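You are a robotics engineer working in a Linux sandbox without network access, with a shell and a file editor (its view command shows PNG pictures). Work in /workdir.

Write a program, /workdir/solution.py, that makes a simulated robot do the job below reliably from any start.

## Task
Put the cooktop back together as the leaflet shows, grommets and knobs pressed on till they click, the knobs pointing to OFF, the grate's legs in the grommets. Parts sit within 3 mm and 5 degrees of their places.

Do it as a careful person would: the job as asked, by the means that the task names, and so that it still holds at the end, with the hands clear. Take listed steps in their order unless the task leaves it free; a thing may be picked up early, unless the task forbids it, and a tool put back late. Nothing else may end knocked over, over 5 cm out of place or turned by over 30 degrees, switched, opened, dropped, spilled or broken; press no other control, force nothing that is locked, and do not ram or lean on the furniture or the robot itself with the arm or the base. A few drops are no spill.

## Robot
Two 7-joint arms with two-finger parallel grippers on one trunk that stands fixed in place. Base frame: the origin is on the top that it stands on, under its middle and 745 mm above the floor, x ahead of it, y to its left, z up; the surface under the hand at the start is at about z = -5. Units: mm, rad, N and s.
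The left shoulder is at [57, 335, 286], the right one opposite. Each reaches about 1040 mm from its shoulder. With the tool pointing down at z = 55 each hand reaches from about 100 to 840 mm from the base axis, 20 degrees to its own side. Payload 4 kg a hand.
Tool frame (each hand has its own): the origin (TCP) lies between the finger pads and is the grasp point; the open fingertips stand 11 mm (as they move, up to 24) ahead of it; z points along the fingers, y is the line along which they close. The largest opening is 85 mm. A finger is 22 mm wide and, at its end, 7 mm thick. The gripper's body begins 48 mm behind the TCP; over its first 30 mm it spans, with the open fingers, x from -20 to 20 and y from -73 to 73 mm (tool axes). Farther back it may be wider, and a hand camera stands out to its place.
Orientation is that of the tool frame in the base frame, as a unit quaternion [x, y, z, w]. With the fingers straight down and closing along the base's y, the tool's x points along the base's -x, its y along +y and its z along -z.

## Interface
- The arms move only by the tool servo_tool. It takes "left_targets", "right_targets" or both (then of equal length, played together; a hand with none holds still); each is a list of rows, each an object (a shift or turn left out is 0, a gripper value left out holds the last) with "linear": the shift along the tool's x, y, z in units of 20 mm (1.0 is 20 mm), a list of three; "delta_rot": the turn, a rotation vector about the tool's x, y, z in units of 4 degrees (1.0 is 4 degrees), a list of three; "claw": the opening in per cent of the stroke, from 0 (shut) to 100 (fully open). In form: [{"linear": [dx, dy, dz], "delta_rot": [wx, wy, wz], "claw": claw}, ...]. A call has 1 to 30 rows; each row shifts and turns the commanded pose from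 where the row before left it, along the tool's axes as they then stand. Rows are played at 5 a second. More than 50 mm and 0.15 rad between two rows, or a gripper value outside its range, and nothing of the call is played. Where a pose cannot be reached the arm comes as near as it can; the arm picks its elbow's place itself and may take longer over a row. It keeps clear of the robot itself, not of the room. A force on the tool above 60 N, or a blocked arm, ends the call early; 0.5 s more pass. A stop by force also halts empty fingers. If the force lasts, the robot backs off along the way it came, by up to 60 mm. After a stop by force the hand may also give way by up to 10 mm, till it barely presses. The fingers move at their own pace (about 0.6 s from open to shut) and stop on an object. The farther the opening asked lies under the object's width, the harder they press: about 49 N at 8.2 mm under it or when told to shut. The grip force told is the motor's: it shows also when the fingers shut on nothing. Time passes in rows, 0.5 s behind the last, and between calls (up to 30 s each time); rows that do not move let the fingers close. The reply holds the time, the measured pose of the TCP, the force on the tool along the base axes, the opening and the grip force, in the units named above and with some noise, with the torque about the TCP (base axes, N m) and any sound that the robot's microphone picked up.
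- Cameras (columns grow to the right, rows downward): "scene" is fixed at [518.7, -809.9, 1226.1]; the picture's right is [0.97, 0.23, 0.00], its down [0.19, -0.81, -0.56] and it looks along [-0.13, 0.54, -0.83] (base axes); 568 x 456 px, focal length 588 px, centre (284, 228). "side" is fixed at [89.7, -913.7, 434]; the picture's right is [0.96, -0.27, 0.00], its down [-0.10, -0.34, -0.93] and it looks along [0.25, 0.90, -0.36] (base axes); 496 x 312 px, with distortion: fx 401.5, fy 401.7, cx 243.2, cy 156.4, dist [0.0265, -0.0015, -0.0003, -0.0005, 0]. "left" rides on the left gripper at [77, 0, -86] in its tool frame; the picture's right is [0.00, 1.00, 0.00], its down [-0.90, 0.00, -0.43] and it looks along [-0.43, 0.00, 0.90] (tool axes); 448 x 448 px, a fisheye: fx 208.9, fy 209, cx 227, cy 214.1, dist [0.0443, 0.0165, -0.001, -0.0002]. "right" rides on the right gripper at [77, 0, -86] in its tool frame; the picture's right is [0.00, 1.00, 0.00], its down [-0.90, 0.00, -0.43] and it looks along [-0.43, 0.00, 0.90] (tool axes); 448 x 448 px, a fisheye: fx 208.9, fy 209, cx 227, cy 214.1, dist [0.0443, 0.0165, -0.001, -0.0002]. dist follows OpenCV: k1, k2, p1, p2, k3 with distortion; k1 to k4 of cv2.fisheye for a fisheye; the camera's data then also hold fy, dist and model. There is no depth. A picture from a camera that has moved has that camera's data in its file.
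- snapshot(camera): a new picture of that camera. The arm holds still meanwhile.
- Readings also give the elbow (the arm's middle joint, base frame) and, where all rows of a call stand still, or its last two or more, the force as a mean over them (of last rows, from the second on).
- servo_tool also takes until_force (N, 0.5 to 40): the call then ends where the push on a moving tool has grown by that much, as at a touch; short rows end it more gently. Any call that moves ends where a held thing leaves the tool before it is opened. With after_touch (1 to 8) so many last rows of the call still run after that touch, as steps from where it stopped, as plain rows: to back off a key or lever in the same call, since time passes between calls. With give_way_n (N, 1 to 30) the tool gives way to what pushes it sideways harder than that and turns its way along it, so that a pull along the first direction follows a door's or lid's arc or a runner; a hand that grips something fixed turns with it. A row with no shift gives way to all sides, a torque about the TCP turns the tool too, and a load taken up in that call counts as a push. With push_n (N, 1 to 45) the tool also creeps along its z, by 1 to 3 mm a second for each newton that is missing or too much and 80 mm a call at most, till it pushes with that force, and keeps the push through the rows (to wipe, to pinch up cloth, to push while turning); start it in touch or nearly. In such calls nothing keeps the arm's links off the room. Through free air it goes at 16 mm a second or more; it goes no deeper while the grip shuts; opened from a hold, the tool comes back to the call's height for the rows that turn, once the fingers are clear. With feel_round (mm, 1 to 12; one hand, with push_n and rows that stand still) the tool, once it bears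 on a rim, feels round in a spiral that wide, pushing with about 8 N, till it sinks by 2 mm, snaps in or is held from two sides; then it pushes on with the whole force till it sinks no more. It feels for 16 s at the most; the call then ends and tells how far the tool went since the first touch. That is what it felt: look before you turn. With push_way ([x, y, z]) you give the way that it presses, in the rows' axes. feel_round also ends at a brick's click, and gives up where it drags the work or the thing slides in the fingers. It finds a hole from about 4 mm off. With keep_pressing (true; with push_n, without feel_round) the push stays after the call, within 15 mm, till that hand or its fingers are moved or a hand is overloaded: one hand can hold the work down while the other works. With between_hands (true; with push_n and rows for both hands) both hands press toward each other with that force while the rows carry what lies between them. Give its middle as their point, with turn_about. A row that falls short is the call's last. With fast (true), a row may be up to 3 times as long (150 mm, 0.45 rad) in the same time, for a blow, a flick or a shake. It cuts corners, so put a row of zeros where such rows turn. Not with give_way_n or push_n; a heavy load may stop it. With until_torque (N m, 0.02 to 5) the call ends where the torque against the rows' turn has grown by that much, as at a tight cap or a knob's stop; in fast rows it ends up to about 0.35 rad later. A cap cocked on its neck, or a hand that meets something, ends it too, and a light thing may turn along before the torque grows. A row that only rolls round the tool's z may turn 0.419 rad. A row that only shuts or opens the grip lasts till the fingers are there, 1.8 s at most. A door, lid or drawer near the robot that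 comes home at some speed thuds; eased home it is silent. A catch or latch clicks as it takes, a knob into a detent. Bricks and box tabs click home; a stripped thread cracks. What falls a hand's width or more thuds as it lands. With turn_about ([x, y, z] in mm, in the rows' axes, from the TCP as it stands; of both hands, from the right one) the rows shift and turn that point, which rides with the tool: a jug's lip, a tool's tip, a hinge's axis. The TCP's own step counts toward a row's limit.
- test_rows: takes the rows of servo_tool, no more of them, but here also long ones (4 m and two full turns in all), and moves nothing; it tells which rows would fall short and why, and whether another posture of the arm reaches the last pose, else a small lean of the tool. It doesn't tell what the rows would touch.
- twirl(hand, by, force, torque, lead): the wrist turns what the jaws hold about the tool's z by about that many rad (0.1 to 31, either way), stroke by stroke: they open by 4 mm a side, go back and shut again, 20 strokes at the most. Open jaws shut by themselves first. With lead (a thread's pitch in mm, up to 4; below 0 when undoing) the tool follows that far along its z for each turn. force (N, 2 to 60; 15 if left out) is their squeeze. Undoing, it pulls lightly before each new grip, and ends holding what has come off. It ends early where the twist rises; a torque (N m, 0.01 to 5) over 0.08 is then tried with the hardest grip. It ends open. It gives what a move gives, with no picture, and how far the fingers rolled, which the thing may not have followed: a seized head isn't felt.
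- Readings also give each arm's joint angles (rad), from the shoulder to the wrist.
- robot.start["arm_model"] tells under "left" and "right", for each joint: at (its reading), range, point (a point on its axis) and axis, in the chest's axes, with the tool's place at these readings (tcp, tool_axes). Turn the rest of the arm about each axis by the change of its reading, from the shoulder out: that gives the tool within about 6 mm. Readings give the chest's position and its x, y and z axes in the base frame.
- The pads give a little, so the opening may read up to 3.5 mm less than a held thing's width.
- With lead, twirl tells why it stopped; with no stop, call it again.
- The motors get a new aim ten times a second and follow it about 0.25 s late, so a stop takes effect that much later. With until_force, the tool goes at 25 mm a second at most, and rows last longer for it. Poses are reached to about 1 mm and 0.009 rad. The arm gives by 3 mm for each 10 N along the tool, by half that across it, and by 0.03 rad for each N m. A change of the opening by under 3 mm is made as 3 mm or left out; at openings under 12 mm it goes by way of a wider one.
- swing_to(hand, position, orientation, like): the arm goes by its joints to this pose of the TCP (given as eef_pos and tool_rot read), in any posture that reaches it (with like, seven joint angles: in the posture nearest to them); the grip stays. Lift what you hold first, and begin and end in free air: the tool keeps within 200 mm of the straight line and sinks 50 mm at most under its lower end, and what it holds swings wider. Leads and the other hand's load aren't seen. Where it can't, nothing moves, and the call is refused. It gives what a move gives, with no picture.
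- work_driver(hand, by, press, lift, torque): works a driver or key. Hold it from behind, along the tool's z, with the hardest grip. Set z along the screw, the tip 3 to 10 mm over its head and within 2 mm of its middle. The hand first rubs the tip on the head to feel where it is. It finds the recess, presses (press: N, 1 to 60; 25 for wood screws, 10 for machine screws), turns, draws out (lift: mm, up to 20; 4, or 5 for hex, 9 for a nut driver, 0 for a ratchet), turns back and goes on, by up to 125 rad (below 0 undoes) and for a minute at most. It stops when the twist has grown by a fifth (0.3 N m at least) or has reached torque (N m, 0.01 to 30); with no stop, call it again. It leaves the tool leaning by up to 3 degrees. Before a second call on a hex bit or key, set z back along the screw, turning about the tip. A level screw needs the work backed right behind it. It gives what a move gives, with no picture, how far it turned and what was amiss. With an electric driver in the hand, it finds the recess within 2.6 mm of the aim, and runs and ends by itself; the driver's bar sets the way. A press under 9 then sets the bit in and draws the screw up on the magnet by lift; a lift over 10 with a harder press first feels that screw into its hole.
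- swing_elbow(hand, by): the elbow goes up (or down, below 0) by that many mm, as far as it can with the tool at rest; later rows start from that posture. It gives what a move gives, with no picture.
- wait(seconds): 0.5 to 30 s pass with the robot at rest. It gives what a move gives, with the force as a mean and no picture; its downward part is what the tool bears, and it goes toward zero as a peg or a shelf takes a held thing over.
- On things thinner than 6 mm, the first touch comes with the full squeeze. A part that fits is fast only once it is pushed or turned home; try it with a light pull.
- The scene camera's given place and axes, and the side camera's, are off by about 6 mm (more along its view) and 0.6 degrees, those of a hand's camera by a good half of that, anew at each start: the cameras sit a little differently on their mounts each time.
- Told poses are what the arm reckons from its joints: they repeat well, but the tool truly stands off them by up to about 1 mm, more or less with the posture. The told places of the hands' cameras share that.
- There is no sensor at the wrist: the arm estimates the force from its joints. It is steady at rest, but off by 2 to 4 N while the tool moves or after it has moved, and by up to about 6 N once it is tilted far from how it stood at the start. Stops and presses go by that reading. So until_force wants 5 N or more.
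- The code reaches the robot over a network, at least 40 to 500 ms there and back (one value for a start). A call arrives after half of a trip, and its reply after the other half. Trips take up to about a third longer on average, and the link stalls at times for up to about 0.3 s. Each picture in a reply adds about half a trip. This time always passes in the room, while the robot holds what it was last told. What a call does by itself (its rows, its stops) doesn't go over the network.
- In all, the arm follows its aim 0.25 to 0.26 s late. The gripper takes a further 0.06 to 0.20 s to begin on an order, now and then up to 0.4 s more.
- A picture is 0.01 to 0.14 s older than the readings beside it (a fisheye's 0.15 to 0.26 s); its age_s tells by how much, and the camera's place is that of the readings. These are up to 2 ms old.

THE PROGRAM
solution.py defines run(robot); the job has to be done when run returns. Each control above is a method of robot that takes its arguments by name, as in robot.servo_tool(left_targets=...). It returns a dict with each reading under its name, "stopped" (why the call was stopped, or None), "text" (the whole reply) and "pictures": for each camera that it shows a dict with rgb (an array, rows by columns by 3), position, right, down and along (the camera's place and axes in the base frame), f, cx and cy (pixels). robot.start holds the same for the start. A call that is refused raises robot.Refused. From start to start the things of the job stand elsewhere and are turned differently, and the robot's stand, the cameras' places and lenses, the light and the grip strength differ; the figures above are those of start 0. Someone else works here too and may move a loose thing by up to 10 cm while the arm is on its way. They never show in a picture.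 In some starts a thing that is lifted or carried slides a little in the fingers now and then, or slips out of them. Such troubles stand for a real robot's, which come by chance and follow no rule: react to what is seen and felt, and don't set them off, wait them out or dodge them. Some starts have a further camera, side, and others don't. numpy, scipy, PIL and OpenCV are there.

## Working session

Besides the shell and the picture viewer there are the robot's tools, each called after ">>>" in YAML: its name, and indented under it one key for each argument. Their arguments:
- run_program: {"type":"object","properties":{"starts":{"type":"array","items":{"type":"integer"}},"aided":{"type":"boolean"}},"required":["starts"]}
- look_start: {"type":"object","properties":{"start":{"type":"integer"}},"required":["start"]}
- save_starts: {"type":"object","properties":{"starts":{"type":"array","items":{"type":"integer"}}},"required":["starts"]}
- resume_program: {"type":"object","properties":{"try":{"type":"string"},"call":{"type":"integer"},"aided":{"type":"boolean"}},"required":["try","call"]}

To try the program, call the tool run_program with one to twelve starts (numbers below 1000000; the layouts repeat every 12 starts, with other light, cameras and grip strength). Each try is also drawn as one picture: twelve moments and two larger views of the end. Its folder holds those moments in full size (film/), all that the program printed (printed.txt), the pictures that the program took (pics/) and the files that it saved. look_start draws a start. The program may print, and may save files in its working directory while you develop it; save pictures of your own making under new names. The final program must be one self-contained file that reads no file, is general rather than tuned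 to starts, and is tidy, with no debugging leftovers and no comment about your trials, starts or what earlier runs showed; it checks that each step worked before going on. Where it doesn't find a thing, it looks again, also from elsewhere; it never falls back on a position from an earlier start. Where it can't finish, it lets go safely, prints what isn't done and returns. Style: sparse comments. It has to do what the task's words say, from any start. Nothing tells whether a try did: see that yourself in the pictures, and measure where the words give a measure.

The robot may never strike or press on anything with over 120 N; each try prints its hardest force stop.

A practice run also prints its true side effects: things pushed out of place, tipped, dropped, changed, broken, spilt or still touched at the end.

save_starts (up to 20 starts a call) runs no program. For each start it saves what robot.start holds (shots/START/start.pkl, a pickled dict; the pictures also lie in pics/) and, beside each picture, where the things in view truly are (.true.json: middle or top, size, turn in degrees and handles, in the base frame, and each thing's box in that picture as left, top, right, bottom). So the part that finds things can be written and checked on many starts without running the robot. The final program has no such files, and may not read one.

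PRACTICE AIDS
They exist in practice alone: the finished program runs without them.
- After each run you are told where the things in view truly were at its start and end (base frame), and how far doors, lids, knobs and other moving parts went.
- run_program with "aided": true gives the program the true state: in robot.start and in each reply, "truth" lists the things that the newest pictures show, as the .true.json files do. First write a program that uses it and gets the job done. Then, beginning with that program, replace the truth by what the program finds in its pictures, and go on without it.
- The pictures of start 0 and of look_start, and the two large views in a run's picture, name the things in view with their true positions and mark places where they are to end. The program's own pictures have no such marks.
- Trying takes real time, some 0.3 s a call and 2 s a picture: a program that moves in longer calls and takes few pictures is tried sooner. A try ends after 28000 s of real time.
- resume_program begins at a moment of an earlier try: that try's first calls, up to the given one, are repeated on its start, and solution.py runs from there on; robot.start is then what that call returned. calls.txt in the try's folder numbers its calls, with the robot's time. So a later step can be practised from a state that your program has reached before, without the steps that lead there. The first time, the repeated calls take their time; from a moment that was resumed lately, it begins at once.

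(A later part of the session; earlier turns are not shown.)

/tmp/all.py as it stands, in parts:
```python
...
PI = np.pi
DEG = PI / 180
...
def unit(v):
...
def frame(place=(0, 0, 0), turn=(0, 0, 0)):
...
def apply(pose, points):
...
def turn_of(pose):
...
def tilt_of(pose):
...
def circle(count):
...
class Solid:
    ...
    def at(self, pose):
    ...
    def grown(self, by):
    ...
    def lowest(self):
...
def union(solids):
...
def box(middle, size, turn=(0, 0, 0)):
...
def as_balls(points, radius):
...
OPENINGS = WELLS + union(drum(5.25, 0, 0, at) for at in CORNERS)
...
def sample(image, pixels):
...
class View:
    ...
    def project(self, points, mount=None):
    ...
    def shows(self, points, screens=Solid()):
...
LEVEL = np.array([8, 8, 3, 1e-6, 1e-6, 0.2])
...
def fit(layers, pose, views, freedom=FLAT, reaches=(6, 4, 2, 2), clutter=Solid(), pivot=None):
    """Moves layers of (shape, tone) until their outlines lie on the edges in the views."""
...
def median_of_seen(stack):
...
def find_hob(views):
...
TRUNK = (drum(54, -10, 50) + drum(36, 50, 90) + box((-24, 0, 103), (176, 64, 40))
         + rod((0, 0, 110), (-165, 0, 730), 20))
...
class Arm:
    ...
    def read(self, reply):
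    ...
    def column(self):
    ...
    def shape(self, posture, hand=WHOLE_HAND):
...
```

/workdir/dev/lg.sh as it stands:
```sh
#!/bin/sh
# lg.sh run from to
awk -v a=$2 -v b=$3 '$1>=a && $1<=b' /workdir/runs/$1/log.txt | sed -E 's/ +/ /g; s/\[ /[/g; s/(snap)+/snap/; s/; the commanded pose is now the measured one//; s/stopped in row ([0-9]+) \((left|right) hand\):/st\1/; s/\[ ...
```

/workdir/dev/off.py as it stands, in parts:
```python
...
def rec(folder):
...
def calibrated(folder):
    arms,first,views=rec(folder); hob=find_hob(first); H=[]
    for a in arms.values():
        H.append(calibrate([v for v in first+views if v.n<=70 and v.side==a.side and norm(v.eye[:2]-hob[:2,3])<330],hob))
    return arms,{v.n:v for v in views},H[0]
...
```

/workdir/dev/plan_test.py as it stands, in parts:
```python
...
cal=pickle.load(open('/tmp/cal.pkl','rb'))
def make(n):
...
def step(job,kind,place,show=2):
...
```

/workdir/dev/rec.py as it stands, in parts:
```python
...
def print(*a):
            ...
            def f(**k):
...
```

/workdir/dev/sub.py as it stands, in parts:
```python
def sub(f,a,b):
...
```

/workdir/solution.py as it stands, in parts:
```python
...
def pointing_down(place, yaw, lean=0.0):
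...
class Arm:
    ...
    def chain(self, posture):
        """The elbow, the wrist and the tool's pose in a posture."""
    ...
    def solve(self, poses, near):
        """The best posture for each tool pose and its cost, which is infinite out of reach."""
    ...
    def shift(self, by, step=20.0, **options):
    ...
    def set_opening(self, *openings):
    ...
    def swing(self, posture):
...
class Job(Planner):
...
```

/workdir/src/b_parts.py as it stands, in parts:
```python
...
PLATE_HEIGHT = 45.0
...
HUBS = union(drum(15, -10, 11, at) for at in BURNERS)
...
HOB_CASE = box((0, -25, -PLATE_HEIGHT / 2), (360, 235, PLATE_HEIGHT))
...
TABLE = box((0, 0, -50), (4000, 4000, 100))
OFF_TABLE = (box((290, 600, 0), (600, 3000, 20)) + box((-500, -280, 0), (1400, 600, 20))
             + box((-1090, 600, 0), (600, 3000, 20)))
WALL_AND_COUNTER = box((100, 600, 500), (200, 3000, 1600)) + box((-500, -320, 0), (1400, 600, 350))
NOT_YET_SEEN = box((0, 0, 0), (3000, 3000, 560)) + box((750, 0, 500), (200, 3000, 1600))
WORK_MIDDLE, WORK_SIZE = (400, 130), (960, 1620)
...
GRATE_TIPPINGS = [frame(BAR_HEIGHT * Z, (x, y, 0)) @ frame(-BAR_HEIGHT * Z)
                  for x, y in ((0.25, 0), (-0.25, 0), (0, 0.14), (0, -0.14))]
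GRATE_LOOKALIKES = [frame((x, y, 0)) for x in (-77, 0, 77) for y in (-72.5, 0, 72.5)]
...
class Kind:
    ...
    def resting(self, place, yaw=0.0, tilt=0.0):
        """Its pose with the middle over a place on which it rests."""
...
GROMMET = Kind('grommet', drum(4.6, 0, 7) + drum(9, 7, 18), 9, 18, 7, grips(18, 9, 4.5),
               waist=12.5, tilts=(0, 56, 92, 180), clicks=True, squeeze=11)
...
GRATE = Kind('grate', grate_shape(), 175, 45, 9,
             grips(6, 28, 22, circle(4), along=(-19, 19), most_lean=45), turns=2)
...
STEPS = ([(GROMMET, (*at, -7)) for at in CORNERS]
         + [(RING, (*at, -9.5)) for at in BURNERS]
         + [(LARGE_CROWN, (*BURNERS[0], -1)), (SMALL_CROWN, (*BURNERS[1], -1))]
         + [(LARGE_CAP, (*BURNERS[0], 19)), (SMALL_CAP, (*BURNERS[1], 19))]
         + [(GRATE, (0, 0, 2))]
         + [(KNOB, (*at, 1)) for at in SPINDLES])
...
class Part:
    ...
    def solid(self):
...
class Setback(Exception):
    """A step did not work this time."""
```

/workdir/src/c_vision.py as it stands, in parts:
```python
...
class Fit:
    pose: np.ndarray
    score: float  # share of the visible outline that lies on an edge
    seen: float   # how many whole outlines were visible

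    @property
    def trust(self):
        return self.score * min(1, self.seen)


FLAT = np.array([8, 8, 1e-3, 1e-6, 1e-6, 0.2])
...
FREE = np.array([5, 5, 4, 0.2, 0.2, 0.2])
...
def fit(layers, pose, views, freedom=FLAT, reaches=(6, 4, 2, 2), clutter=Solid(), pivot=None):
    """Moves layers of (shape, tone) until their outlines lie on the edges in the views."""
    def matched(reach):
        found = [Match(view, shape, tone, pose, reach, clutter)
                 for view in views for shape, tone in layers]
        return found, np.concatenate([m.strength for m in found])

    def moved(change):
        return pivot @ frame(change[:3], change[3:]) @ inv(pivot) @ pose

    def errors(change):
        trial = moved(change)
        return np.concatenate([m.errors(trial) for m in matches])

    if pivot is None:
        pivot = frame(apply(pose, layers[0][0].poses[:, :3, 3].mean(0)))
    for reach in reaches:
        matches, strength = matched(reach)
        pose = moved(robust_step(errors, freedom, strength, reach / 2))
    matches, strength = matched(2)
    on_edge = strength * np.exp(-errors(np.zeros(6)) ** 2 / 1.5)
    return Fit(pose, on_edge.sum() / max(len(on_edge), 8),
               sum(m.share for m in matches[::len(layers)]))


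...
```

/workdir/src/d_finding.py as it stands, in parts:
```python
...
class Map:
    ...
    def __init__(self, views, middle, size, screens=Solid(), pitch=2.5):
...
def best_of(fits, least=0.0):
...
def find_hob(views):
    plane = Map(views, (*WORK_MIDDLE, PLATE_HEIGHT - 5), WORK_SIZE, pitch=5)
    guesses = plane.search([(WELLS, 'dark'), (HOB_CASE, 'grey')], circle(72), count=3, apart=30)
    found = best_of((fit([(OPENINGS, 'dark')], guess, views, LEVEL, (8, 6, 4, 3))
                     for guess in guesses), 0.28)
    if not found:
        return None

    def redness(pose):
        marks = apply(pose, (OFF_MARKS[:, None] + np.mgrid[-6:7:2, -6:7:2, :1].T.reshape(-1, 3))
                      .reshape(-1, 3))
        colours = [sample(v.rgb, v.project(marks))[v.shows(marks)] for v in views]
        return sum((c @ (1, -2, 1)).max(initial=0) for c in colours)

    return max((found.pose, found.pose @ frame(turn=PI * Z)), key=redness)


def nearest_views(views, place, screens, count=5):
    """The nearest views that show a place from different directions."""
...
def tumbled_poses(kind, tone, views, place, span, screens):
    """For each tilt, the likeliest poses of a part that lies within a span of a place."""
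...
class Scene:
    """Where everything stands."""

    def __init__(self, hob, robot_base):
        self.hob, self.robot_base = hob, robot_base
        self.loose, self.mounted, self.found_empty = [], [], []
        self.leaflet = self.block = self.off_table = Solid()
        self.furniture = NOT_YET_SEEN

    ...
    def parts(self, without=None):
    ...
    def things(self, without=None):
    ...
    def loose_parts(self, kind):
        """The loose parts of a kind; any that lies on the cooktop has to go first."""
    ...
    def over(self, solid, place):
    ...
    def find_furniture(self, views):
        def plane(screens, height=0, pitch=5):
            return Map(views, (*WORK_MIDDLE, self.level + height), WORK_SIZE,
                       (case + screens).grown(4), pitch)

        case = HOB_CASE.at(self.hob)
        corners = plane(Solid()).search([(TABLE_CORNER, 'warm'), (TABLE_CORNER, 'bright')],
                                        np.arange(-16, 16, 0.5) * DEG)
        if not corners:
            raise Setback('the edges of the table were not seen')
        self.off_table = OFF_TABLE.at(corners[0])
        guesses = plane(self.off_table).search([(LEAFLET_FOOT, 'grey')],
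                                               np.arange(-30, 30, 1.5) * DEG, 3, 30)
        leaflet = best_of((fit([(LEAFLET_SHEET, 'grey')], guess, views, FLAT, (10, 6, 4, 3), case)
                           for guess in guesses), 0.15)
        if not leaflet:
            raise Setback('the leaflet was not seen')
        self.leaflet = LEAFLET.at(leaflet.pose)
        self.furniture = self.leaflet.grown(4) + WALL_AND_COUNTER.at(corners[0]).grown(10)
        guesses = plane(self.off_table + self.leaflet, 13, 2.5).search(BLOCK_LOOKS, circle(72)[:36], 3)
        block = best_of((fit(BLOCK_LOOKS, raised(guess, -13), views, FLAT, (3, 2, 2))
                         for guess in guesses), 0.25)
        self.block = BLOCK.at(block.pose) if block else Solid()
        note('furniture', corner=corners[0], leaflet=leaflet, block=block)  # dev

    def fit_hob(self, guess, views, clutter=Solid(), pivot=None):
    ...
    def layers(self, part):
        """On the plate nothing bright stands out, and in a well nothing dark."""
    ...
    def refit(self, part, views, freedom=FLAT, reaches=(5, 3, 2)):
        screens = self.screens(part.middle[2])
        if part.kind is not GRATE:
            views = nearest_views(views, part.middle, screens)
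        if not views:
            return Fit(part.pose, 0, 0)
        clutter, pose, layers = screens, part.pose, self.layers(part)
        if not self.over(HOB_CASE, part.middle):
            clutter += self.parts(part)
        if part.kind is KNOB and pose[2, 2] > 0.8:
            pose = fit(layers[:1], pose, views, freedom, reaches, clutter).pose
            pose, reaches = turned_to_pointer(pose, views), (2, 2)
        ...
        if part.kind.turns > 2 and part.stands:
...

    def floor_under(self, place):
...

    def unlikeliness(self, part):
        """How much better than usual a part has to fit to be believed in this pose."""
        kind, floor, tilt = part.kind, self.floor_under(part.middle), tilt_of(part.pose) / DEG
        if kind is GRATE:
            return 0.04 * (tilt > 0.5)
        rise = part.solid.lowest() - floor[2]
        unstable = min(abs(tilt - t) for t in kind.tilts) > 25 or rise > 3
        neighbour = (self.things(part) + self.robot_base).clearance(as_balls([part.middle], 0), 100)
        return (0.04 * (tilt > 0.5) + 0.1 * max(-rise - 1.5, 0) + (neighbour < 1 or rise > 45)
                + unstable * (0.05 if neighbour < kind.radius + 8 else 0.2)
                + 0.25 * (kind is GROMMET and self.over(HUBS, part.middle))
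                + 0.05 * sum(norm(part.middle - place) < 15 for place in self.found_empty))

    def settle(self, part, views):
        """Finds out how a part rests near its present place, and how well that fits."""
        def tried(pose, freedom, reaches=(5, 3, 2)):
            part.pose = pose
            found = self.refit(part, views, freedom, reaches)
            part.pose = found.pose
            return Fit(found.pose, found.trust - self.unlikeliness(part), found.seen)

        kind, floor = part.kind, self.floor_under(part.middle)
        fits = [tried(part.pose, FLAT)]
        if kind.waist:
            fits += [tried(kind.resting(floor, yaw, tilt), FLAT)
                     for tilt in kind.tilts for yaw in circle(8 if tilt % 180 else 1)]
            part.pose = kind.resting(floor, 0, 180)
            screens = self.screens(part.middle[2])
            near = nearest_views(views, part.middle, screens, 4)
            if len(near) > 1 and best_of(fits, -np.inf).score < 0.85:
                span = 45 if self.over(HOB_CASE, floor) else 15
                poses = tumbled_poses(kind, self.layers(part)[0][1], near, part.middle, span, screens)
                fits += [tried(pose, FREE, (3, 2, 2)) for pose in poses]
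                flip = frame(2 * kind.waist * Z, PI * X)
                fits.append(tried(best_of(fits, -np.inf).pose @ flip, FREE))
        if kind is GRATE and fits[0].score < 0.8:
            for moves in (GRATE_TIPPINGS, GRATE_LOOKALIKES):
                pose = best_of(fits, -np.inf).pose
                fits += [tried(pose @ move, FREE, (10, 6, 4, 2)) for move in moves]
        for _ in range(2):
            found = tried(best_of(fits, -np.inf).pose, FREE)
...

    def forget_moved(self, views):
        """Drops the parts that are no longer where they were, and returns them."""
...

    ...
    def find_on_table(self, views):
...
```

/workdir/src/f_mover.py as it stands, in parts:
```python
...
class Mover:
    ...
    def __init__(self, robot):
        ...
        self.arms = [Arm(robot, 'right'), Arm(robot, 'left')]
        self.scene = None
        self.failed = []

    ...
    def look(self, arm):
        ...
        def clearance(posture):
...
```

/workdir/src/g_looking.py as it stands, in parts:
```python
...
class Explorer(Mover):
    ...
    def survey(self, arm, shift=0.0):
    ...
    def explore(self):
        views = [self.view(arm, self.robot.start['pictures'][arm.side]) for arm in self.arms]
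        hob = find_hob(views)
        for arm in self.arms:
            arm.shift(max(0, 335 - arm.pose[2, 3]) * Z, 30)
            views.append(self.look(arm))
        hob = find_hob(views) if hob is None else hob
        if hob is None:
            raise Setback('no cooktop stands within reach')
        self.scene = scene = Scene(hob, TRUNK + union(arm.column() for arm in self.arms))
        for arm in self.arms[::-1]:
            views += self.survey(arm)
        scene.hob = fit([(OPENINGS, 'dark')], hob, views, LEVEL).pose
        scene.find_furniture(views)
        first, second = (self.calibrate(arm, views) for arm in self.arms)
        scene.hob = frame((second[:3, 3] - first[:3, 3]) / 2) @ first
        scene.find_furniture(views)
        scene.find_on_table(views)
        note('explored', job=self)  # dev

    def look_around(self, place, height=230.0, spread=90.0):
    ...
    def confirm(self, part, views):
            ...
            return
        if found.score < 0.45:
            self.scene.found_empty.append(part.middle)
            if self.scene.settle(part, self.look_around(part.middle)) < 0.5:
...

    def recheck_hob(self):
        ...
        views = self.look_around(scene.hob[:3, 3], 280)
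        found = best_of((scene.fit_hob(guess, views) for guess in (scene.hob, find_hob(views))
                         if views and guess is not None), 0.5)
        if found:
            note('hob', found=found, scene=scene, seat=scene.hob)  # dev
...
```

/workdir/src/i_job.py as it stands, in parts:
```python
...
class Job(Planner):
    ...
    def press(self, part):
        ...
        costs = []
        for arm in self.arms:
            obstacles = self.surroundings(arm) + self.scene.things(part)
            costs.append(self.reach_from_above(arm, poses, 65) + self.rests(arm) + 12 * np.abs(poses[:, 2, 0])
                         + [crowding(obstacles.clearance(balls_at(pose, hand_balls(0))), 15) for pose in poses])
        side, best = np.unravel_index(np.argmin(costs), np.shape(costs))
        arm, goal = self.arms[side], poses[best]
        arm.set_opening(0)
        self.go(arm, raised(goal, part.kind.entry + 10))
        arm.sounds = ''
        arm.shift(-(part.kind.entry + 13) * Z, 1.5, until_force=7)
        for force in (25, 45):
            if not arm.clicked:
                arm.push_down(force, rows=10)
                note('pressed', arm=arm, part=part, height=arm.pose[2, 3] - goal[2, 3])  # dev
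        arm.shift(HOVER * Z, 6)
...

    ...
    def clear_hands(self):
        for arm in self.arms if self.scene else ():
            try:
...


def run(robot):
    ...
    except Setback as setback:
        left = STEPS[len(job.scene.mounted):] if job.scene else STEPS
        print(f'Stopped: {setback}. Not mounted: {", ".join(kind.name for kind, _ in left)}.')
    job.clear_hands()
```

```bash
cd /workdir && dev/lg.sh 020_start43 60 72 120; cat > dev/t.py <<'E'
from off import *
def one(r):
    arms,first,views=rec(r)
    if len(views)<10: return ''
    N=int([l for l in open(f'/workdir/runs/{r}/log.txt') if ' explored ' in l][0].split()[0])
    t=[t for v in views[:10] for t in v.truth if t['name']=='cooktop'][0];o=r[2:]
    sv=[v for v in views if v.n<=N][:-8]
    for V in (first,first+views[:2],first+sv):
        h=find_hob(V)
        o+=' | none' if h is None else ' | %.0f %.0f %.2f'%(norm(apply(h,(0,-25,0))[:2]-t['centre'][:2]),(turn_of(h)[2]/DEG-t['yaw']+180)%360-180,fit([(OPENINGS,'dark')],h,V,LEVEL,(2,)).score)
    return o
from multiprocessing import Pool
print('\n'.join(Pool(2).map(one,[f.split('/')[-1] for f in sorted(glob.glob('/workdir/runs/020*'))],1)))
E
python dev/t.py
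```

```text
 69 136 furniture [685. -490.] (array([531.1, 136.5]), '0.62') (array([473.5, 394.6]), '0.72')
 69 136 candidate drip ring [364.2 -239.3 5.1] tilt 0 0.94 TAKEN
 69 136 candidate small cap [513.9 -148. 2.1] tilt 0 0.90 TAKEN
 69 136 candidate knob [163.3 113. 8.6] tilt 0 0.89 TAKEN
 69 136 candidate grommet [251.4 601.2 6.7] tilt 177 0.88 TAKEN
 69 136 candidate grommet [494.3 213.7 4.1] tilt 0 0.88 TAKEN
 69 136 candidate large cap [38.7 129.4 3.1] tilt 179 0.86 TAKEN
 69 136 candidate small crown [395.5 -80.1 8.1] tilt 0 0.85 TAKEN
 69 136 candidate grommet [507.6 433.5 4.1] tilt 0 0.83 TAKEN
 69 136 candidate drip ring [207. -182.8 5.1] tilt 0 0.83 TAKEN
 69 136 candidate knob [195.3 356.4 8.6] tilt 0 0.82 TAKEN
 69 136 candidate large crown [299.5 -63.9 8.1] tilt 0 0.79 TAKEN
 69 136 candidate grommet [259.3 520.5 5.7] tilt 163 0.78 TAKEN
 69 136 candidate grate [575.3 552. 17.6] tilt 0 0.78 TAKEN
 69 136 candidate grommet [728.5 464.8 4.1] tilt 0 0.50 
 69 136 explored [2.7 -4.1 -2.2 -0.2 0.6 1.5 -0.4 -0. ] [-1. -3.4 0.4 -3.4 -2.1 -1.2 -1. 0.9] [342.8 168.6 -4.9] []
 69 136 ===== grommet [507.6 433.5 4.1] left yaw -90 lean 0 -> yaw -81 lean -0 open 34 cost 0.5
0_start29 | 6 1 0.69 | 6 1 0.71 | 6 0 0.58
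0_start30 | 4 -0 0.96 | 4 -0 0.96 | 4 -0 0.81
0_start35 | 3 1 0.81 | 3 1 0.81 | 3 0 0.77
0_start36 | 90 87 0.48 | 91 87 0.43 | 7 -1 0.62
0_start37 | 3 -0 0.95 | 3 -0 0.96 | 3 -1 0.78
0_start38 | 1 -0 0.87 | 1 -0 0.85 | 1 -0 0.77
0_start39 | 4 -0 0.86 | 4 -0 0.84 | 3 -0 0.66
0_start40 | 4 -0 0.90 | 4 0 0.89 | 5 -0 0.73
0_start42 | 9 -0 0.63 | 9 -0 0.61 | 8 1 0.45
0_start43 | 5 0 0.88 | 5 0 0.87 | 4 -0 0.80
0_start44 | 4 0 0.78 | 4 0 0.78 | 4 0 0.66
0_start45 | 4 -0 0.76 | 3 -0 0.73 | 4 -1 0.59
```

```bash
cd /workdir && for f in runs/01[5-9]_*/log.txt runs/020_*/log.txt; do n=$(echo $f | sed -E 's/.*start([0-9]+).*/\1/'); echo "$((n%12)) $n $(grep -h furniture $f | sed -E 's/.*furniture \[ *([-0-9]+)\. +([-0-9]+)\.\] \(array\(\[ *([0-9]+).*/\1,\2,L\3/' | tr '\n' ' ')"; done | sort -n | awk '{if($1!=p)printf "\n%s: ",$1; p=$1; printf "(%s) %s %s  ",$2,$3,($4==$3?"":$4)}'; cat > dev/t.py <<'E'
from off import *
ims=[]
for r in ('020_start43','020_start35'):
    arms,V,hob=calibrated(r);vs=[v for k,v in V.items() if k<69]
    P=np.dstack(np.meshgrid(np.arange(900,300,-3.),np.arange(900,-700,-3.),indexing='ij')+(np.full((200,534),hob[2,3]-45),))
    st=[]
    for v in vs:
        s=v.shows(P.reshape(-1,3)).reshape(P.shape[:2])&(unit(v.eye-P)[...,2]>.55);st.append(np.where(s[...,None],sample(v.rgb,v.project(P)),np.nan))
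    im=np.clip(np.nan_to_num(median_of_seen(np.array(st))),0,255).astype(np.uint8)
    for x in (800,700,600): cv2.putText(im,str(x),(0,(900-x)//3),0,.4,(0,255,0));im[(900-x)//3,::8]=(0,255,0)
    ims.append(im)
cv2.imwrite('view/c.png',cv2.resize(np.vstack(ims),None,fx=2,fy=2)[...,::-1])
E
python dev/t.py
```

```text
(12) 750,-570,L510 760,-560,L513  (24) 750,-565,L509 760,-560,L513  (36) 760,-555,L519 755,-565,L513  
1: (13) 790,-580,L523 790,-575,L526  (25) 795,-580,L529 790,-575,L526  (37) 785,-590,L525 790,-575,L527  
2: (14) 735,-490,L509 740,-490,L515  (2) 735,-500,L514 740,-495,L515  (26) 735,-495,L510 740,-490,L515  (38) 735,-500,L513 740,-495,L514  
3: (15) 740,-385,L519 740,-385,L518  (27) 750,-385,L517 745,-385,L518  (39) 740,-395,L517 745,-385,L518  
4: (16) 705,-475,L549 690,-475,L544  (28) 705,-485,L546 695,-480,L546  (40) 690,-475,L539 695,-475,L545  
5: (29) 685,-635,L499 690,-630,L502  (29) 685,-635,L499 695,-630,L502  (5) 685,-625,L497 695,-625,L501  
6: (30) 735,-550,L522 740,-545,L525  (30) 735,-550,L522 740,-545,L525  (42) 745,-550,L523 735,-550,L524  (6) 735,-550,L525 735,-545,L525  
7: (19) 680,-490,L529 680,-485,L530  (31) 690,-495,L530 690,-485,L531  (43) 690,-495,L533 685,-490,L531  
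8: (20) 780,-595,L491 785,-590,L492  (32) 785,-590,L491 785,-590,L493  (44) 780,-590,L488 790,-590,L493  
9: (33)    (45) 745,-480,L522 750,-490,L527  (9) 740,-490,L519 750,-490,L526  
10: (10) 760,-485,L516 760,-480,L515  (22) 770,-580,L519 765,-580,L519  (34) 770,-485,L514 760,-480,L515  
11: (23) 790,-550,L499 795,-530,L500  (35) 795,-525,L500 795,-530,L501  (47)    
```

View /workdir/view/c.png

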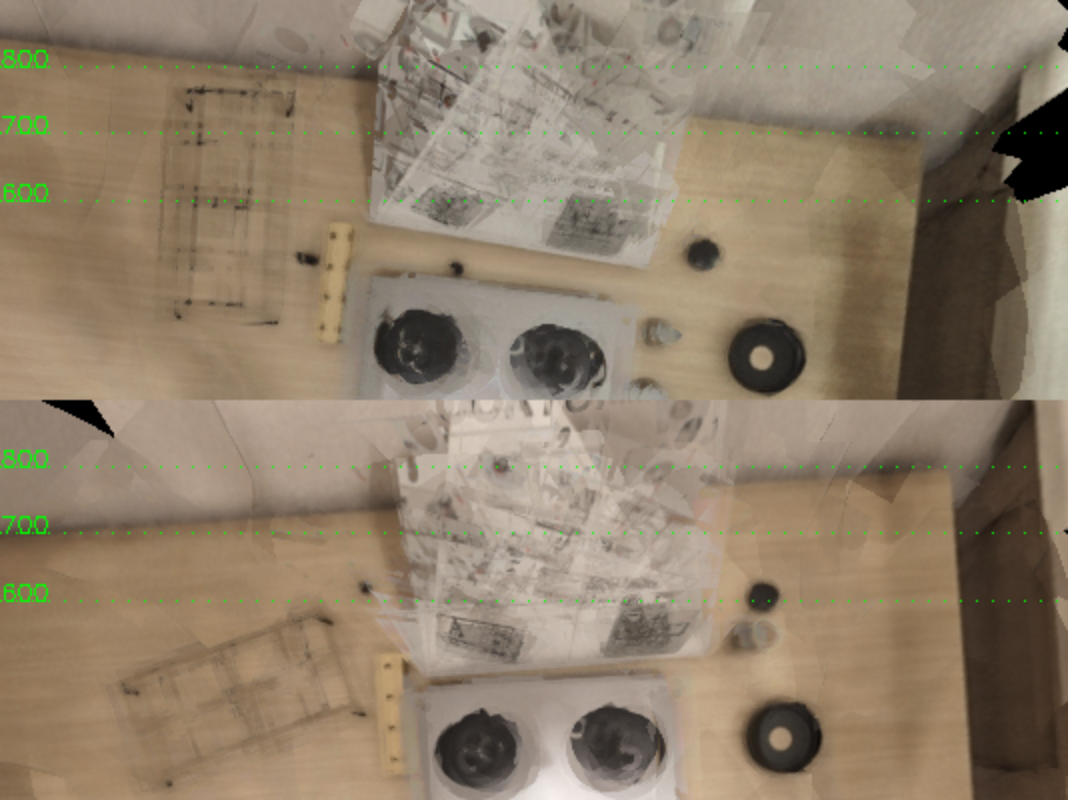

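```bash
cd /workdir && (cat src/*.py; cat <<'E'

def note(*a,**k): pass
def run(robot):
    job=Job(robot);arm=job.arms[0]
    p,c=arm.solve(pointing_down((640,-380,200),0,0.9),arm.posture)
    q,d=arm.solve(pointing_down((640,-380,200),0,-0.9),arm.posture)
    p=max((p[0],q[0]),key=lambda x:arm.chain(x)[2][0,2])
    arm.set_opening(0);arm.swing(p)
    for i in range(4):
        if not arm.shift(60*X,2.5,until_force=7): break
    print(apply(arm.pose,[(s*11,0,23.8) for s in(-1,1)]).round(),arm.force)
    arm.shift(-40*X);raise SystemExit
E
) > solution.py
```

```text
(no output)
```

>>> run_program:
  starts: [35]
  aided: true

```text
start 35: the program ran to its end; ended at 20 s after 5 calls; force stops 0; side effects: none; picture: runs/021_start35/film.png
truly, at the start (base frame, mm): cooktop middle [352.0, 74.0, 27.0], turned -87.0 degrees; drip ring middle [225.0, -341.0, 8.0], turned -88.0 degrees; large burner crown middle [113.0, -209.0, 11.0], turned 8.0 degrees; large burner cap middle [175.0, -74.0, 5.0], turned -160.0 degrees; drip ring middle [393.0, -268.0, 8.0], turned -130.0 degrees; small burner crown middle [536.0, -213.0, 11.0], turned -171.0 degrees; small burner cap middle [600.0, -241.0, 5.0], turned 89.0 degrees; pan grate middle [445.0, 524.0, 21.0], turned -70.0 degrees; gas knob middle [125.0, 101.0, 12.0], turned -10.0 degrees; gas knob middle [130.0, 40.0, 12.0], turned -51.0 degrees; grate grommet middle [60.0, 200.0, 7.0], turned -118.0 degrees; grate grommet middle [241.0, 290.0, 7.0], turned -180.0 degrees; grate grommet middle [222.0, 363.0, 7.0], turned -22.0 degrees; grate grommet middle [614.0, 351.0, 7.0], turned 119.0 degrees; grommet block middle [430.0, 302.0, 5.0], turned -86.0 degrees; leaflet middle [596.0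, 59.0, 131.0], turned -86.0 degrees
truly, at the end (base frame, mm): cooktop middle [352.0, 74.0, 27.0], turned -87.0 degrees; drip ring middle [225.0, -341.0, 8.0], turned -88.0 degrees; large burner crown middle [113.0, -209.0, 11.0], turned 8.0 degrees; large burner cap middle [175.0, -74.0, 5.0], turned -160.0 degrees; drip ring middle [393.0, -268.0, 8.0], turned -130.0 degrees; small burner crown middle [536.0, -213.0, 11.0], turned -171.0 degrees; small burner cap middle [600.0, -241.0, 5.0], turned 89.0 degrees; pan grate middle [445.0, 524.0, 21.0], turned -70.0 degrees; gas knob middle [125.0, 101.0, 12.0], turned -10.0 degrees; gas knob middle [130.0, 40.0, 12.0], turned -51.0 degrees; grate grommet middle [60.0, 200.0, 7.0], turned -118.0 degrees; grate grommet middle [241.0, 290.0, 7.0], turned -180.0 degrees; grate grommet middle [222.0, 363.0, 7.0], turned -22.0 degrees; grate grommet middle [614.0, 351.0, 7.0], turned 119.0 degrees; grommet block middle [430.0, 302.0, 5.0], turned -86.0 degrees; leaflet middle [596.0, 59.0, 131.0], turned -86.0 degrees
[[ 789. -381.  194.]
 [ 775. -381.  177.]] [ 2.6  1.1 -2.6]
```

```bash
cd /workdir/dev && cat plan_test.py | head -70
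```

```text
from off import *
import off
cal=pickle.load(open('/tmp/cal.pkl','rb'))
def make(n):
    start=pickle.load(open(f'/workdir/shots/{n}/start.pkl','rb'))
    job=Job(Fake(start));_,hob,tb,leaf=cal[n];T=layouts.truth(n)
    sc=job.scene=Scene(hob,TRUNK+union(a.column() for a in job.arms));z=sc.level
    t=[t for t in T if t['name']=='leaflet'][0];leaf=frame((*t['centre'][:2],z),(t['yaw']+90)*DEG*Z)@frame(-95*X)
    sc.leaflet=LEAFLET.at(leaf);sc.furniture=sc.leaflet.grown(4)+WALL_AND_COUNTER.at(tb).grown(10);sc.off_table=OFF_TABLE.at(tb)
    t=[t for t in T if t['name']=='grommet block'][0];sc.block=BLOCK.at(frame((*t['centre'][:2],z),(t['yaw']+90)*DEG*Z))
    z0=[t for t in T if t['name']=='cooktop'][0]['foot_top_z'][0]
    for t in T:
        if t['name'] in NAMES: k=NAMES[t['name']];sc.loose.append(Part(k,k.resting((*t['centre'][:2],z+t['foot_top_z'][0]-z0),t['yaw']*DEG,t['tilt'])))
    for a in job.arms:
        a.posture=a.rest;a.pose=a.chain(a.rest)[2]
        def swing(q,a=a): a.posture=q;a.pose=a.aim=a.chain(q)[2];job.zs.append(round(a.pose[2,3]));return True
        a.swing=swing
    job.zs=[]
    return job
yl=lambda P:'%.0f/%.0f'%(np.arctan2(-P[0,1],P[1,1])/DEG,np.arcsin(P[2,0])/DEG)
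def step(job,kind,place,show=2):
    sc=job.scene;t0=time.time();out=[];ok=False
    goals=[sc.hob@frame(place,y*Z) for y in circle(kind.turns)];worst=0
    for it in range(5):
        parts=sc.loose_parts(kind)
        d=job.best_transfer(parts,kind.grips,goals);q=d or job.making_room(parts)
        if not q: out.append(f'NO PLAN {parts[0].middle.round()}');break
        a=q.arm;p=q.part;worst=max(worst,q.cost)
        out.append(f"{'' if p.kind is kind else p.kind.name}{p.middle[:2].round()} t{tilt_of(p.pose)/DEG:.0f} {a.side[0]} {yl(p.pose@q.grip.pose)}>{yl(q.goal@q.grip.pose)} c{q.cost:.1f}")
        try:
            a.opening=q.opening;job.go(a,raised(p.pose@q.grip.pose,HIGH_LOOK));sc.loose.remove(p);a.opening=q.grip.width
            a.swing(a.solve(raised(p.pose@q.grip.pose,60),a.posture)[0][0]);q.held=inv(q.grip.pose)
            job.go(a,raised(q.goal@q.grip.pose,kind.entry+HOVER),q.load())
        except Setback as e:
            out.append(str(e))
            if p not in sc.loose: sc.loose.append(p)
            continue
        if q is d: ok=True;break
        t=round(tilt_of(q.goal)/DEG);p.pose=q.goal
        if t in(70,60): p.pose=p.kind.resting(np.r_[p.middle[:2],sc.level],np.arctan2(q.goal[0,2],-q.goal[1,2]),{70:0,60:36}[t])
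        sc.loose.append(p)
    if not ok or worst>show or (len(out)>1 and show<9): print('  ','ok' if ok else 'FAIL',kind.name,' | '.join(out),'%.1fs'%(time.time()-t0),flush=True)
    if not ok and parts[0] in sc.loose: sc.loose.remove(parts[0])
    sc.mounted.append(Part(kind,goals[0]));return ok,time.time()-t0,len(out)
def rnd(seed):
    rng=np.random.default_rng(seed);job=make((list(range(11))+[23])[seed%12]);sc=job.scene
    i=rng.choice([3,3,3,6,7,8,9,12]);kind,place=STEPS[i]
    for k,pl in STEPS[:i]: sc.loose.remove(sc.loose_parts(k)[rng.integers(len(sc.loose_parts(k)))]);sc.mounted.append(Part(k,sc.hob@frame(pl)))
    p=sc.loose_parts(kind)[0];tilt=rng.choice([t for t in kind.tilts if t not in(0,60,70)]);m=p.middle
    around=sc.things(p)+sc.furniture+sc.off_table+TRUNK+union(a.column() for a in job.arms)
    while 1:
        p.pose=kind.resting(np.r_[m[:2]+rng.uniform(-70,70,2),sc.level],rng.uniform(0,7),tilt)
        if around.clearance(as_balls([p.middle],kind.radius))>1: break
    return (kind.name.split()[-1],tilt,*step(job,kind,place,99))
if __name__=='__main__':
    if sys.argv[1:2]==['r']:
        from multiprocessing import Pool
        R=Pool(2).map(rnd,range(int(sys.argv[2])),1)
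        for k in sorted({r[:2] for r in R}):
            v=np.array([r[2:] for r in R if r[:2]==k],float);print(k,len(v),v.mean(0),v.max(0))
    else:
      for n in [int(a) for a in sys.argv[1:]] or list(range(11))+[23]:
        job=make(n);print(n)
        for kind,place in STEPS: step(job,kind,place,3)
```

```bash
cd /workdir/dev && python - <<'E'
from sub import sub
sub('g_looking.py','''        hob = find_hob(views)
        for arm in self.arms:
            arm.shift(max(0, 335 - arm.pose[2, 3]) * Z, 30)
            views.append(self.look(arm))
        hob = find_hob(views) if hob is None else hob
        if hob is None:
            raise Setback('no cooktop stands within reach')
        self.scene = scene = Scene(hob, TRUNK + union(arm.column() for arm in self.arms))
        for arm in self.arms[::-1]:
            views += self.survey(arm)
        scene.hob = fit([(OPENINGS, 'dark')], hob, views, LEVEL).pose
        scene.find_furniture(views)
''','''        for arm in self.arms:
            arm.shift(max(0, 335 - arm.pose[2, 3]) * Z, 30)
            views.append(self.look(arm))
        scene = self.scene
        glimpse = find_hob(views)
        scene.hob = glimpse.pose if glimpse else scene.hob
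        for arm in self.arms[::-1]:
            views += self.survey(arm)
        hob = find_hob(views)
        if not hob:
            raise Setback('no cooktop stands within reach')
        scene.hob = hob.pose
        scene.find_furniture(views)
''')
sub('g_looking.py','''        scene.find_on_table(views)
        note(''','''        scene.find_on_table(views)
        scene.untouched = False
        note(''')
sub('g_looking.py','''        found = best_of((scene.fit_hob(guess, views) for guess in (scene.hob, find_hob(views))
                         if views and guess is not None), 0.5)
''','''        anew = find_hob(views)
        guesses = [scene.hob, anew.pose] if anew else [scene.hob]
        found = best_of((scene.fit_hob(guess, views) for guess in guesses if views), 0.5)
''')
sub('f_mover.py',"self.scene = None","self.scene = Scene(TRUNK + union(arm.column() for arm in self.arms))")
sub('i_job.py',"for arm in self.arms if self.scene else ():","for arm in self.arms:")
sub('i_job.py',"        left = STEPS[len(job.scene.mounted):] if job.scene else STEPS\n","        left = STEPS[len(job.scene.mounted):]\n")
sub('d_finding.py','''    def __init__(self, hob, robot_base):
        self.hob, self.robot_base = hob, robot_base
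''','''    def __init__(self, robot_base):
        self.robot_base = robot_base
        self.hob = frame((*WORK_MIDDLE, PLATE_HEIGHT))
        self.untouched = True
''')
sub('d_finding.py','''    return max((found.pose, found.pose @ frame(turn=PI * Z)), key=redness)
''','''    found.pose = max((found.pose, found.pose @ frame(turn=PI * Z)), key=redness)
    return found
''')
sub('c_vision.py','''    seen: float   # how many whole outlines were visible
''','''    seen: float   # share of the outline that is visible in the best view
''')
sub('c_vision.py','min(1, self.seen)','min(1, self.seen / 0.7)')
sub('c_vision.py','sum(m.share for m in','max(m.share for m in')
sub('d_finding.py','clutter += self.parts(part)','clutter += self.parts(part).grown(1.5)')
sub('d_finding.py','WALL_AND_COUNTER.at(corners[0]).grown(10)','WALL_AND_COUNTER.at(corners[0])')
sub('b_parts.py','''WALL_AND_COUNTER = box((100, 600, 500), (200, 3000, 1600)) + box((-500, -320, 0), (1400, 600, 350))''','''WALL_AND_COUNTER = (box((103, 600, 0), (200, 3000, 300)) + box((90, 600, 750), (200, 3000, 1240))
                    + box((-500, -310, 0), (1400, 600, 370)))''')
sub('b_parts.py','box((290, 600, 0), (600, 3000, 20))','box((298, 600, 0), (600, 3000, 20))')
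s=open('/workdir/src/d_finding.py').read()
i=s.index('    def unlikeliness(');j=s.index('    def forget_moved(')
s=s[:i]+'''    def unlikeliness(self, part):
        """How much better than usual a part has to fit to be believed in this pose."""
        kind, tilt = part.kind, tilt_of(part.pose) / DEG
        doubt = (tilt > 0.5) * (0.15 if self.untouched and tilt > 40 else 0.04)
        if kind is GRATE:
            return doubt
        rise = part.solid.lowest() - self.floor_under(part.middle)[2]
        room = (self.things(part) + self.robot_base).clearance(as_balls([part.middle], 0), 100)
        if room < 1 or rise > 45:
            return 1
        if rise > 3 or min(abs(tilt - stable) for stable in kind.tilts) > 25:
            doubt += 0.05 if room < kind.radius + 8 else 0.2
        if kind is GROMMET and self.over(HUBS, part.middle):
            doubt += 0.3
        return (doubt + 0.1 * max(-rise - 2, 0)
                + 0.05 * sum(norm(part.middle - place) < 15 for place in self.found_empty))

    def settle(self, part, views):
        """Finds out how a part rests near its present place, and how well that fits."""
        def consider(poses, freedom, reaches=(5, 3, 2), handicap=0.0):
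            for pose in poses:
                part.pose = pose
                found = self.refit(part, views, freedom, reaches)
                part.pose = found.pose
                doubt = self.unlikeliness(part) + handicap + 0.05 * (freedom is FREE and part.stands)
                if found.trust - doubt > best.score:
                    best.pose, best.score = found.pose, found.trust - doubt

        kind, floor, best = part.kind, self.floor_under(part.middle), Fit(part.pose, -np.inf, 0)
        consider([part.pose], FLAT)
        consider([kind.resting(floor, yaw, tilt) for tilt in kind.tilts if kind.waist
                  for yaw in circle(8 if tilt % 180 else 1)], FLAT)
        consider([kind.resting(floor)], LEVEL, handicap=0.05)
        if kind is GRATE and best.score < 0.8:
            for moves in (GRATE_TIPPINGS, GRATE_LOOKALIKES):
                consider(best.pose @ moves, FREE, (10, 6, 4, 2))
        elif kind is not GRATE and best.score < 0.85:
            part.pose = kind.resting(floor, 0, 180)
            screens, span = self.screens(floor[2]), 45 if self.over(HOB_CASE, floor) else 15
            near = nearest_views(views, part.middle, screens, 4)
            if len(near) > 1:
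                consider(tumbled_poses(kind, self.layers(part)[0][1], near, part.middle, span, screens),
                         FREE, (3, 2, 2))
                consider([best.pose @ frame(2 * kind.waist * Z, PI * X)], FREE)
        for _ in range(2):
            consider([best.pose], FREE)
        part.pose = best.pose
        return best.score

'''+s[j:]
open('/workdir/src/d_finding.py','w').write(s)
sub('g_looking.py','''        if found.score < 0.45:
            self.scene.found_empty''','''        if found.score < (0.45 if tilt_of(part.pose) < 0.01 or part.kind is not GROMMET else 0.72):
            self.scene.found_empty''')
for f in('plan_test.py','survey_test.py','case_test.py'):
    s=open(f).read();import re
    s=re.sub(r'=Scene\(hob,(.*?)\);',r'=Scene(\1);sc.hob=hob;'+('' if 'survey' in f else 'sc.untouched=False;'),s).replace('WALL_AND_COUNTER.at(tb).grown(10)','WALL_AND_COUNTER.at(tb)');open(f,'w').write(s)
E
python - <<'E'
from sub import sub
sub('g_looking.py','''        if found.score < (0.45 if tilt_of(part.pose) < 0.01 or part.kind is not GROMMET else 0.72):''','''        if found.score < 0.45:''')
E
cat > t2.py <<'E'
from plan_test import *
def w(seed):
    rng=np.random.default_rng(seed);n=(list(range(11))+[23])[seed%12];job=make(n);sc=job.scene
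    i=[3,3,7,9,12][seed%5];kind,place=STEPS[i]
    for k,pl in STEPS[:i]: sc.loose.remove(sc.loose_parts(k)[0]);sc.mounted.append(Part(k,sc.hob@frame(pl)))
    p=sc.loose_parts(kind)[0];tilt=rng.choice([0,56,92]) if i==3 else 0
    ly=apply(inv(cal[n][2]),sc.leaflet.poses[0,:3,3])[1];d=rng.uniform(0,25);e=rng.uniform(30,120)
    p.pose=kind.resting(np.r_[apply(cal[n][2],(-kind.radius-d,ly+(210+kind.radius+e)*(1 if i in(3,12) else -1),0))[:2],sc.level],rng.uniform(0,7),tilt)
    return f"{kind.name[-5:]} d{d:.0f} e{e:.0f} {step(job,kind,place,99)[0]}"
from multiprocessing import Pool
print(Pool(2).map(w,range(24),1))
E
time python t2.py; python cases.py 020
```

```text
   FAIL small cap [ 736. -252.] t0 r -8/-15>-147/-15 c2.7 | the right arm found no free way | [ 736. -252.] t0 r -8/-15>33/-15 c1.6 | the right arm found no free way | [ 736. -252.] t0 r -8/-15>-12/-15 c2.2 | the right arm found no free way | [ 736. -252.] t0 r -8/-15>48/-15 c2.5 | the right arm found no free way | [ 736. -252.] t0 r -8/-15>-72/-15 c2.9 | the right arm found no free way 4.6s
['ommet d7 e34 True', 'ommet d24 e43 True', 'crown d7 e57 True', 'l cap d2 e51 True', 'knob d24 e76 True', 'ommet d20 e76 True', 'ommet d9 e63 True', 'crown d16 e111 True', 'l cap d8 e119 True', 'knob d22 e56 True', 'ommet d5 e105 True', 'ommet d12 e84 True', 'crown d6 e115 True', 'l cap d22 e107 True', 'knob d21 e62 True', 'ommet d20 e61 True', 'ommet d11 e38 True', 'crown d21 e44 True', 'l cap d10 e95 True', 'knob d11 e113 True', 'ommet d12 e41 True', 'ommet d15 e94 True', 'crown d9 e48 True', 'l cap d17 e88 False']
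real	0m34.787s
user	1m3.453s
sys	0m2.125s
Traceback (most recent call last):
  File "/workdir/dev/cases.py", line 11, in <module>
    r=os.path.basename(f);arms,V,hob=calibrated(r);done=0;L=open(f+'/log.txt').read().splitlines();last=-9
                                     ~~~~~~~~~~^^^
  File "/workdir/dev/off.py", line 29, in calibrated
    H.append(calibrate([v for v in first+views if v.n<=70 and v.side==a.side and norm(v.eye[:2]-hob[:2,3])<330],hob))
                                                                                                ~~~^^^^^^
TypeError: 'Fit' object is not subscriptable
```

```bash
cd /workdir/dev && time python case_test.py | tr '|' '\n' | awk '{e=0;t=0;u=0; for(i=1;i<=NF;i++){if($i~/^e[0-9]/)e=substr($i,2); if($i~/^t[0-9]/){t=u;u=substr($i,2)}; if($i~/^s0/)s=substr($i,2); if($i~/^f0/)f=substr($i,2)}; if(e+0>2.5||(t-u)^2>64||s+0<0.7||f+0>0.5||$0~/NONE/)print}'; time python survey_test.py 020_start43 020_start42
```

```text
 15/117 grommet t0 -> t0 e0.8 s0.65 f0.62 18s 
 15/447 large crown t34 -> t35 e1.1 s0.72 f0.58 40s 
 16/362 large crown t35 -> t36 e0.6 s0.59 f0.52 51s 
 19/380 drip ring t8 -> t173 e7.2 s0.61 f0.29 7s 
 20/378 small crown t58 -> t60 e1.0 s0.68 f0.46 55s 
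 22/243 drip ring t9 -> t10 e0.7 s0.57 f0.24 2s 
 29/527 grate t8 -> t8 e1.6 s0.64 f0.16 4s 
 31/501 knob t0 -> t0 e59.9 s0.00 f0.90 2s 
real	2m55.847s
user	5m38.326s
sys	0m0.559s
multiprocessing.pool.RemoteTraceback: 
"""
Traceback (most recent call last):
  File "/workdir/dev/survey_test.py", line 4, in one
    n=int(r.split('start')[1]);arms,V,hob=calibrated(r);T=[t for k,v in V.items() if k<75 for t in v.truth];out=[r]
                                          ~~~~~~~~~~^^^
  File "/workdir/dev/off.py", line 29, in calibrated
    H.append(calibrate([v for v in first+views if v.n<=70 and v.side==a.side and norm(v.eye[:2]-hob[:2,3])<330],hob))
                                                                                                ~~~^^^^^^
TypeError: 'Fit' object is not subscriptable
"""

The above exception was the direct cause of the following exception:

Traceback (most recent call last):
  File "/workdir/dev/survey_test.py", line 17, in <module>
    print('\n'.join(Pool(2).map(one,R,1)))
                    ~~~~~~~~~~~^^^^^^^^^
TypeError: 'Fit' object is not subscriptable

real	0m2.176s
user	0m2.034s
sys	0m1.334s
```

```bash
cd /workdir/dev && python - <<'E'
from sub import sub
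sub('dev/off.py','hob=find_hob(first);','hob=find_hob(first+views[:12]).pose;')
sub('d_finding.py','if room < 1 or rise > 45:','if room < 1 or rise > 45 or tilt > max(kind.tilts) + 70:')
sub('c_vision.py','self.seen / 0.7','self.seen / 0.65')
sub('b_parts.py','''(box((103, 600, 0), (200, 3000, 300)) + box((90, 600, 750), (200, 3000, 1240))
                    + box((-500, -310, 0), (1400, 600, 370)))''','''(box((103, 600, 0), (200, 3000, 2600), -1.5 * DEG * Y)
                    + box((-500, -310, 0), (1400, 600, 370)))''')
E
sed -i 's/range(24)/range(60)/; s/print(Pool(2).map(w,\(.*\)))$/print([x for x in Pool(2).map(w,\1) if "False" in x])/' t2.py; python t2.py | cut -c1-300; python cases.py 020; time python case_test.py 020 | tail -1; python survey_test.py 020_start43 020_start42; cd ..; dev/lg.sh 020_start43 630 675 140
```

```text
   FAIL small cap [ 736. -252.] t0 r -8/-15>-147/-15 c2.3 | the right arm found no free way | [ 736. -252.] t0 r -8/-15>33/-15 c1.2 | the right arm found no free way | [ 736. -252.] t0 r -8/-15>-12/-15 c1.8 | the right arm found no free way | [ 736. -252.] t0 r -8/-15>48/-15 c2.1 | the right arm fou
   FAIL grommet NO PLAN [727. 307.   3.] 3.6s
   FAIL small cap [ 720. -190.] t0 r -11/-15>-104/-15 c2.7 | the right arm found no free way | [ 720. -190.] t0 r -11/-15>61/-15 c1.5 | the right arm found no free way | [ 720. -190.] t0 r -11/-15>1/-15 c2.0 | the right arm found no free way | [ 720. -190.] t0 r -11/-15>76/-15 c2.3 | the right arm f
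   FAIL small crown [ 716. -179.] t0 r 7/-15>-104/-15 c2.9 | the right arm found no free way | [ 716. -179.] t0 r 7/-15>61/-15 c1.8 | the right arm found no free way | [ 716. -179.] t0 r 7/-15>1/-15 c2.3 | the right arm found no free way | [ 716. -179.] t0 r 7/-15>76/-15 c2.5 | the right arm found n
['l cap d17 e88 False', 'ommet d0 e49 False', 'l cap d11 e81 False', 'crown d17 e72 False']
64
29/185 grommet t56 -> t53 e1.5 s0.89 f0.00 1s | 29/222 grommet t56 -> t53 e1.3 s0.90 f0.00 1s | 29/300 drip ring t10 NONE s0.00 f0.24 8s | 29/686 knob t0 -> t0 e1.6 s0.94 f0.00 2s | 30/116 grommet t0 -> t0 e0.6 s0.92 f0.00 1s | 30/354 large cap t0 -> t0 e1.3 s0.91 f0.00 1s | 36/95 grommet t0 -> t0 e1.5 s0.96 f0.00 1s | 36/358 drip ring t0 -> t0 e0.9 s0.88 f0.00 0s | 39/80 grommet t90 -> t92 e1.3 s0.86 f0.00 1s | 39/215 grommet t56 -> t52 e1.8 s0.89 f0.00 1s | 39/390 large cap t0 -> t0 e0.9 s0.90 f0.00 1s | 42/418 grate t0 -> t0 e0.5 s0.89 f0.00 1s | 42/488 knob t0 -> t0 e0.7 s0.87 f0.00 4s | 42/555 knob t0 -> t0 e0.7 s0.95 f0.00 2s | 43/158 grommet t94 -> t93 e0.3 s0.89 f0.00 2s | 43/218 grommet t94 -> t96 e0.9 s0.89 f0.00 1s | 43/312 grommet t56 -> t52 e1.4 s0.91 f0.00 2s
020_start43 dng91 kob90 ERR 3.8 tilt 0/0 get89 ERR 3.6 tilt 0/0 kob88 ERR 4.0 tilt 0/0 lap87 ERR 3.3 tilt 0/0 sap87 get87 ERR 3.4 tilt 0/0 dng86 swn83 get78 ERR 3.6 tilt 0/0 gte78 ERR 3.9 tilt 0/0 lwn77 ERR 3.5 tilt 0/0 get75 ERR 3.3 tilt 0/0 [] 67s
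020_start42 sap96 get96 get95 get95 get94 kob93 dng93 dng92 gte92 lap92 kob91 swn81 lwn78 [] 35s
 633 1173 held w 39.5 g 36.6 F[1.6 -3. 2.1] true[0.1 -0.1 -7.3] tilt 0/0
 633 1173 hob 0.84/0.18 [-0.09, -0.31, 0.04] -0.03
 635 1178 touch w 39.5 g 37.4 F[3.1 -2.4 0.9] h -4.0 true[0.6 -0.1 -7.4] tilt 0/0
 640 1184 mounted fit 0.91/1.00 [0. 0.5 -0. ] [0. 0. 2.2] true[-0.4 0. 0.5] tilt 0/0
 640 1184 ===== large cap [38.7 129.4 3.1] right yaw -30 lean -45 -> yaw -62 lean 65 open 74 cost 3.2
 641 1187 recover w 73.9 g 0.1 F[1.2 -2.5 0. ] place=[358. 81.4 135.8]
 642 1200 !! Setback with the large cap: the right arm found no free way.
 642 1200 ===== large cap [38.7 129.4 3.1] right yaw -165 lean -45 -> yaw -61 lean 66 open 74 cost 4.0
 646 1210 confirm fit 0.37/1.00 [1.7 0.3 0. ] [0.5 0.4 -0. ] true[-1.5 0.4 0.9] tilt 0/179
 658 1224 recover w 73.9 g 0.0 F[1.8 -0.6 0.3] place=[65.5 118.1 185.4]
 659 1226 !! Setback with the large cap: it did not lie as expected.
 659 1226 ===== large cap [38.6 129.7 3.5] right yaw -150 lean 0 -> yaw 144 lean 0 open 74 cost 1.6
 663 1231 confirm fit 0.95/1.00 [-0. -0.1 -0. ]  true[0.4 0.5 0.5] tilt 0/0
 666 1236 confirm fit 0.82/1.00 [-0. -0.1 -0. ]  true[0.5 0.6 0.5] tilt 0/0
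 669 1242 gripped w 57.2 g 36.9 F[1.6 -0.4 0.4] true[0.7 0. -0.4] tilt 0/0
 673 1246 held w 57.2 g 36.7 F[1.6 -1.1 -0.4] true[0.8 0.7 -1.2] tilt 0/0
real	0m15.288s
user	0m29.199s
sys	0m0.421s
```

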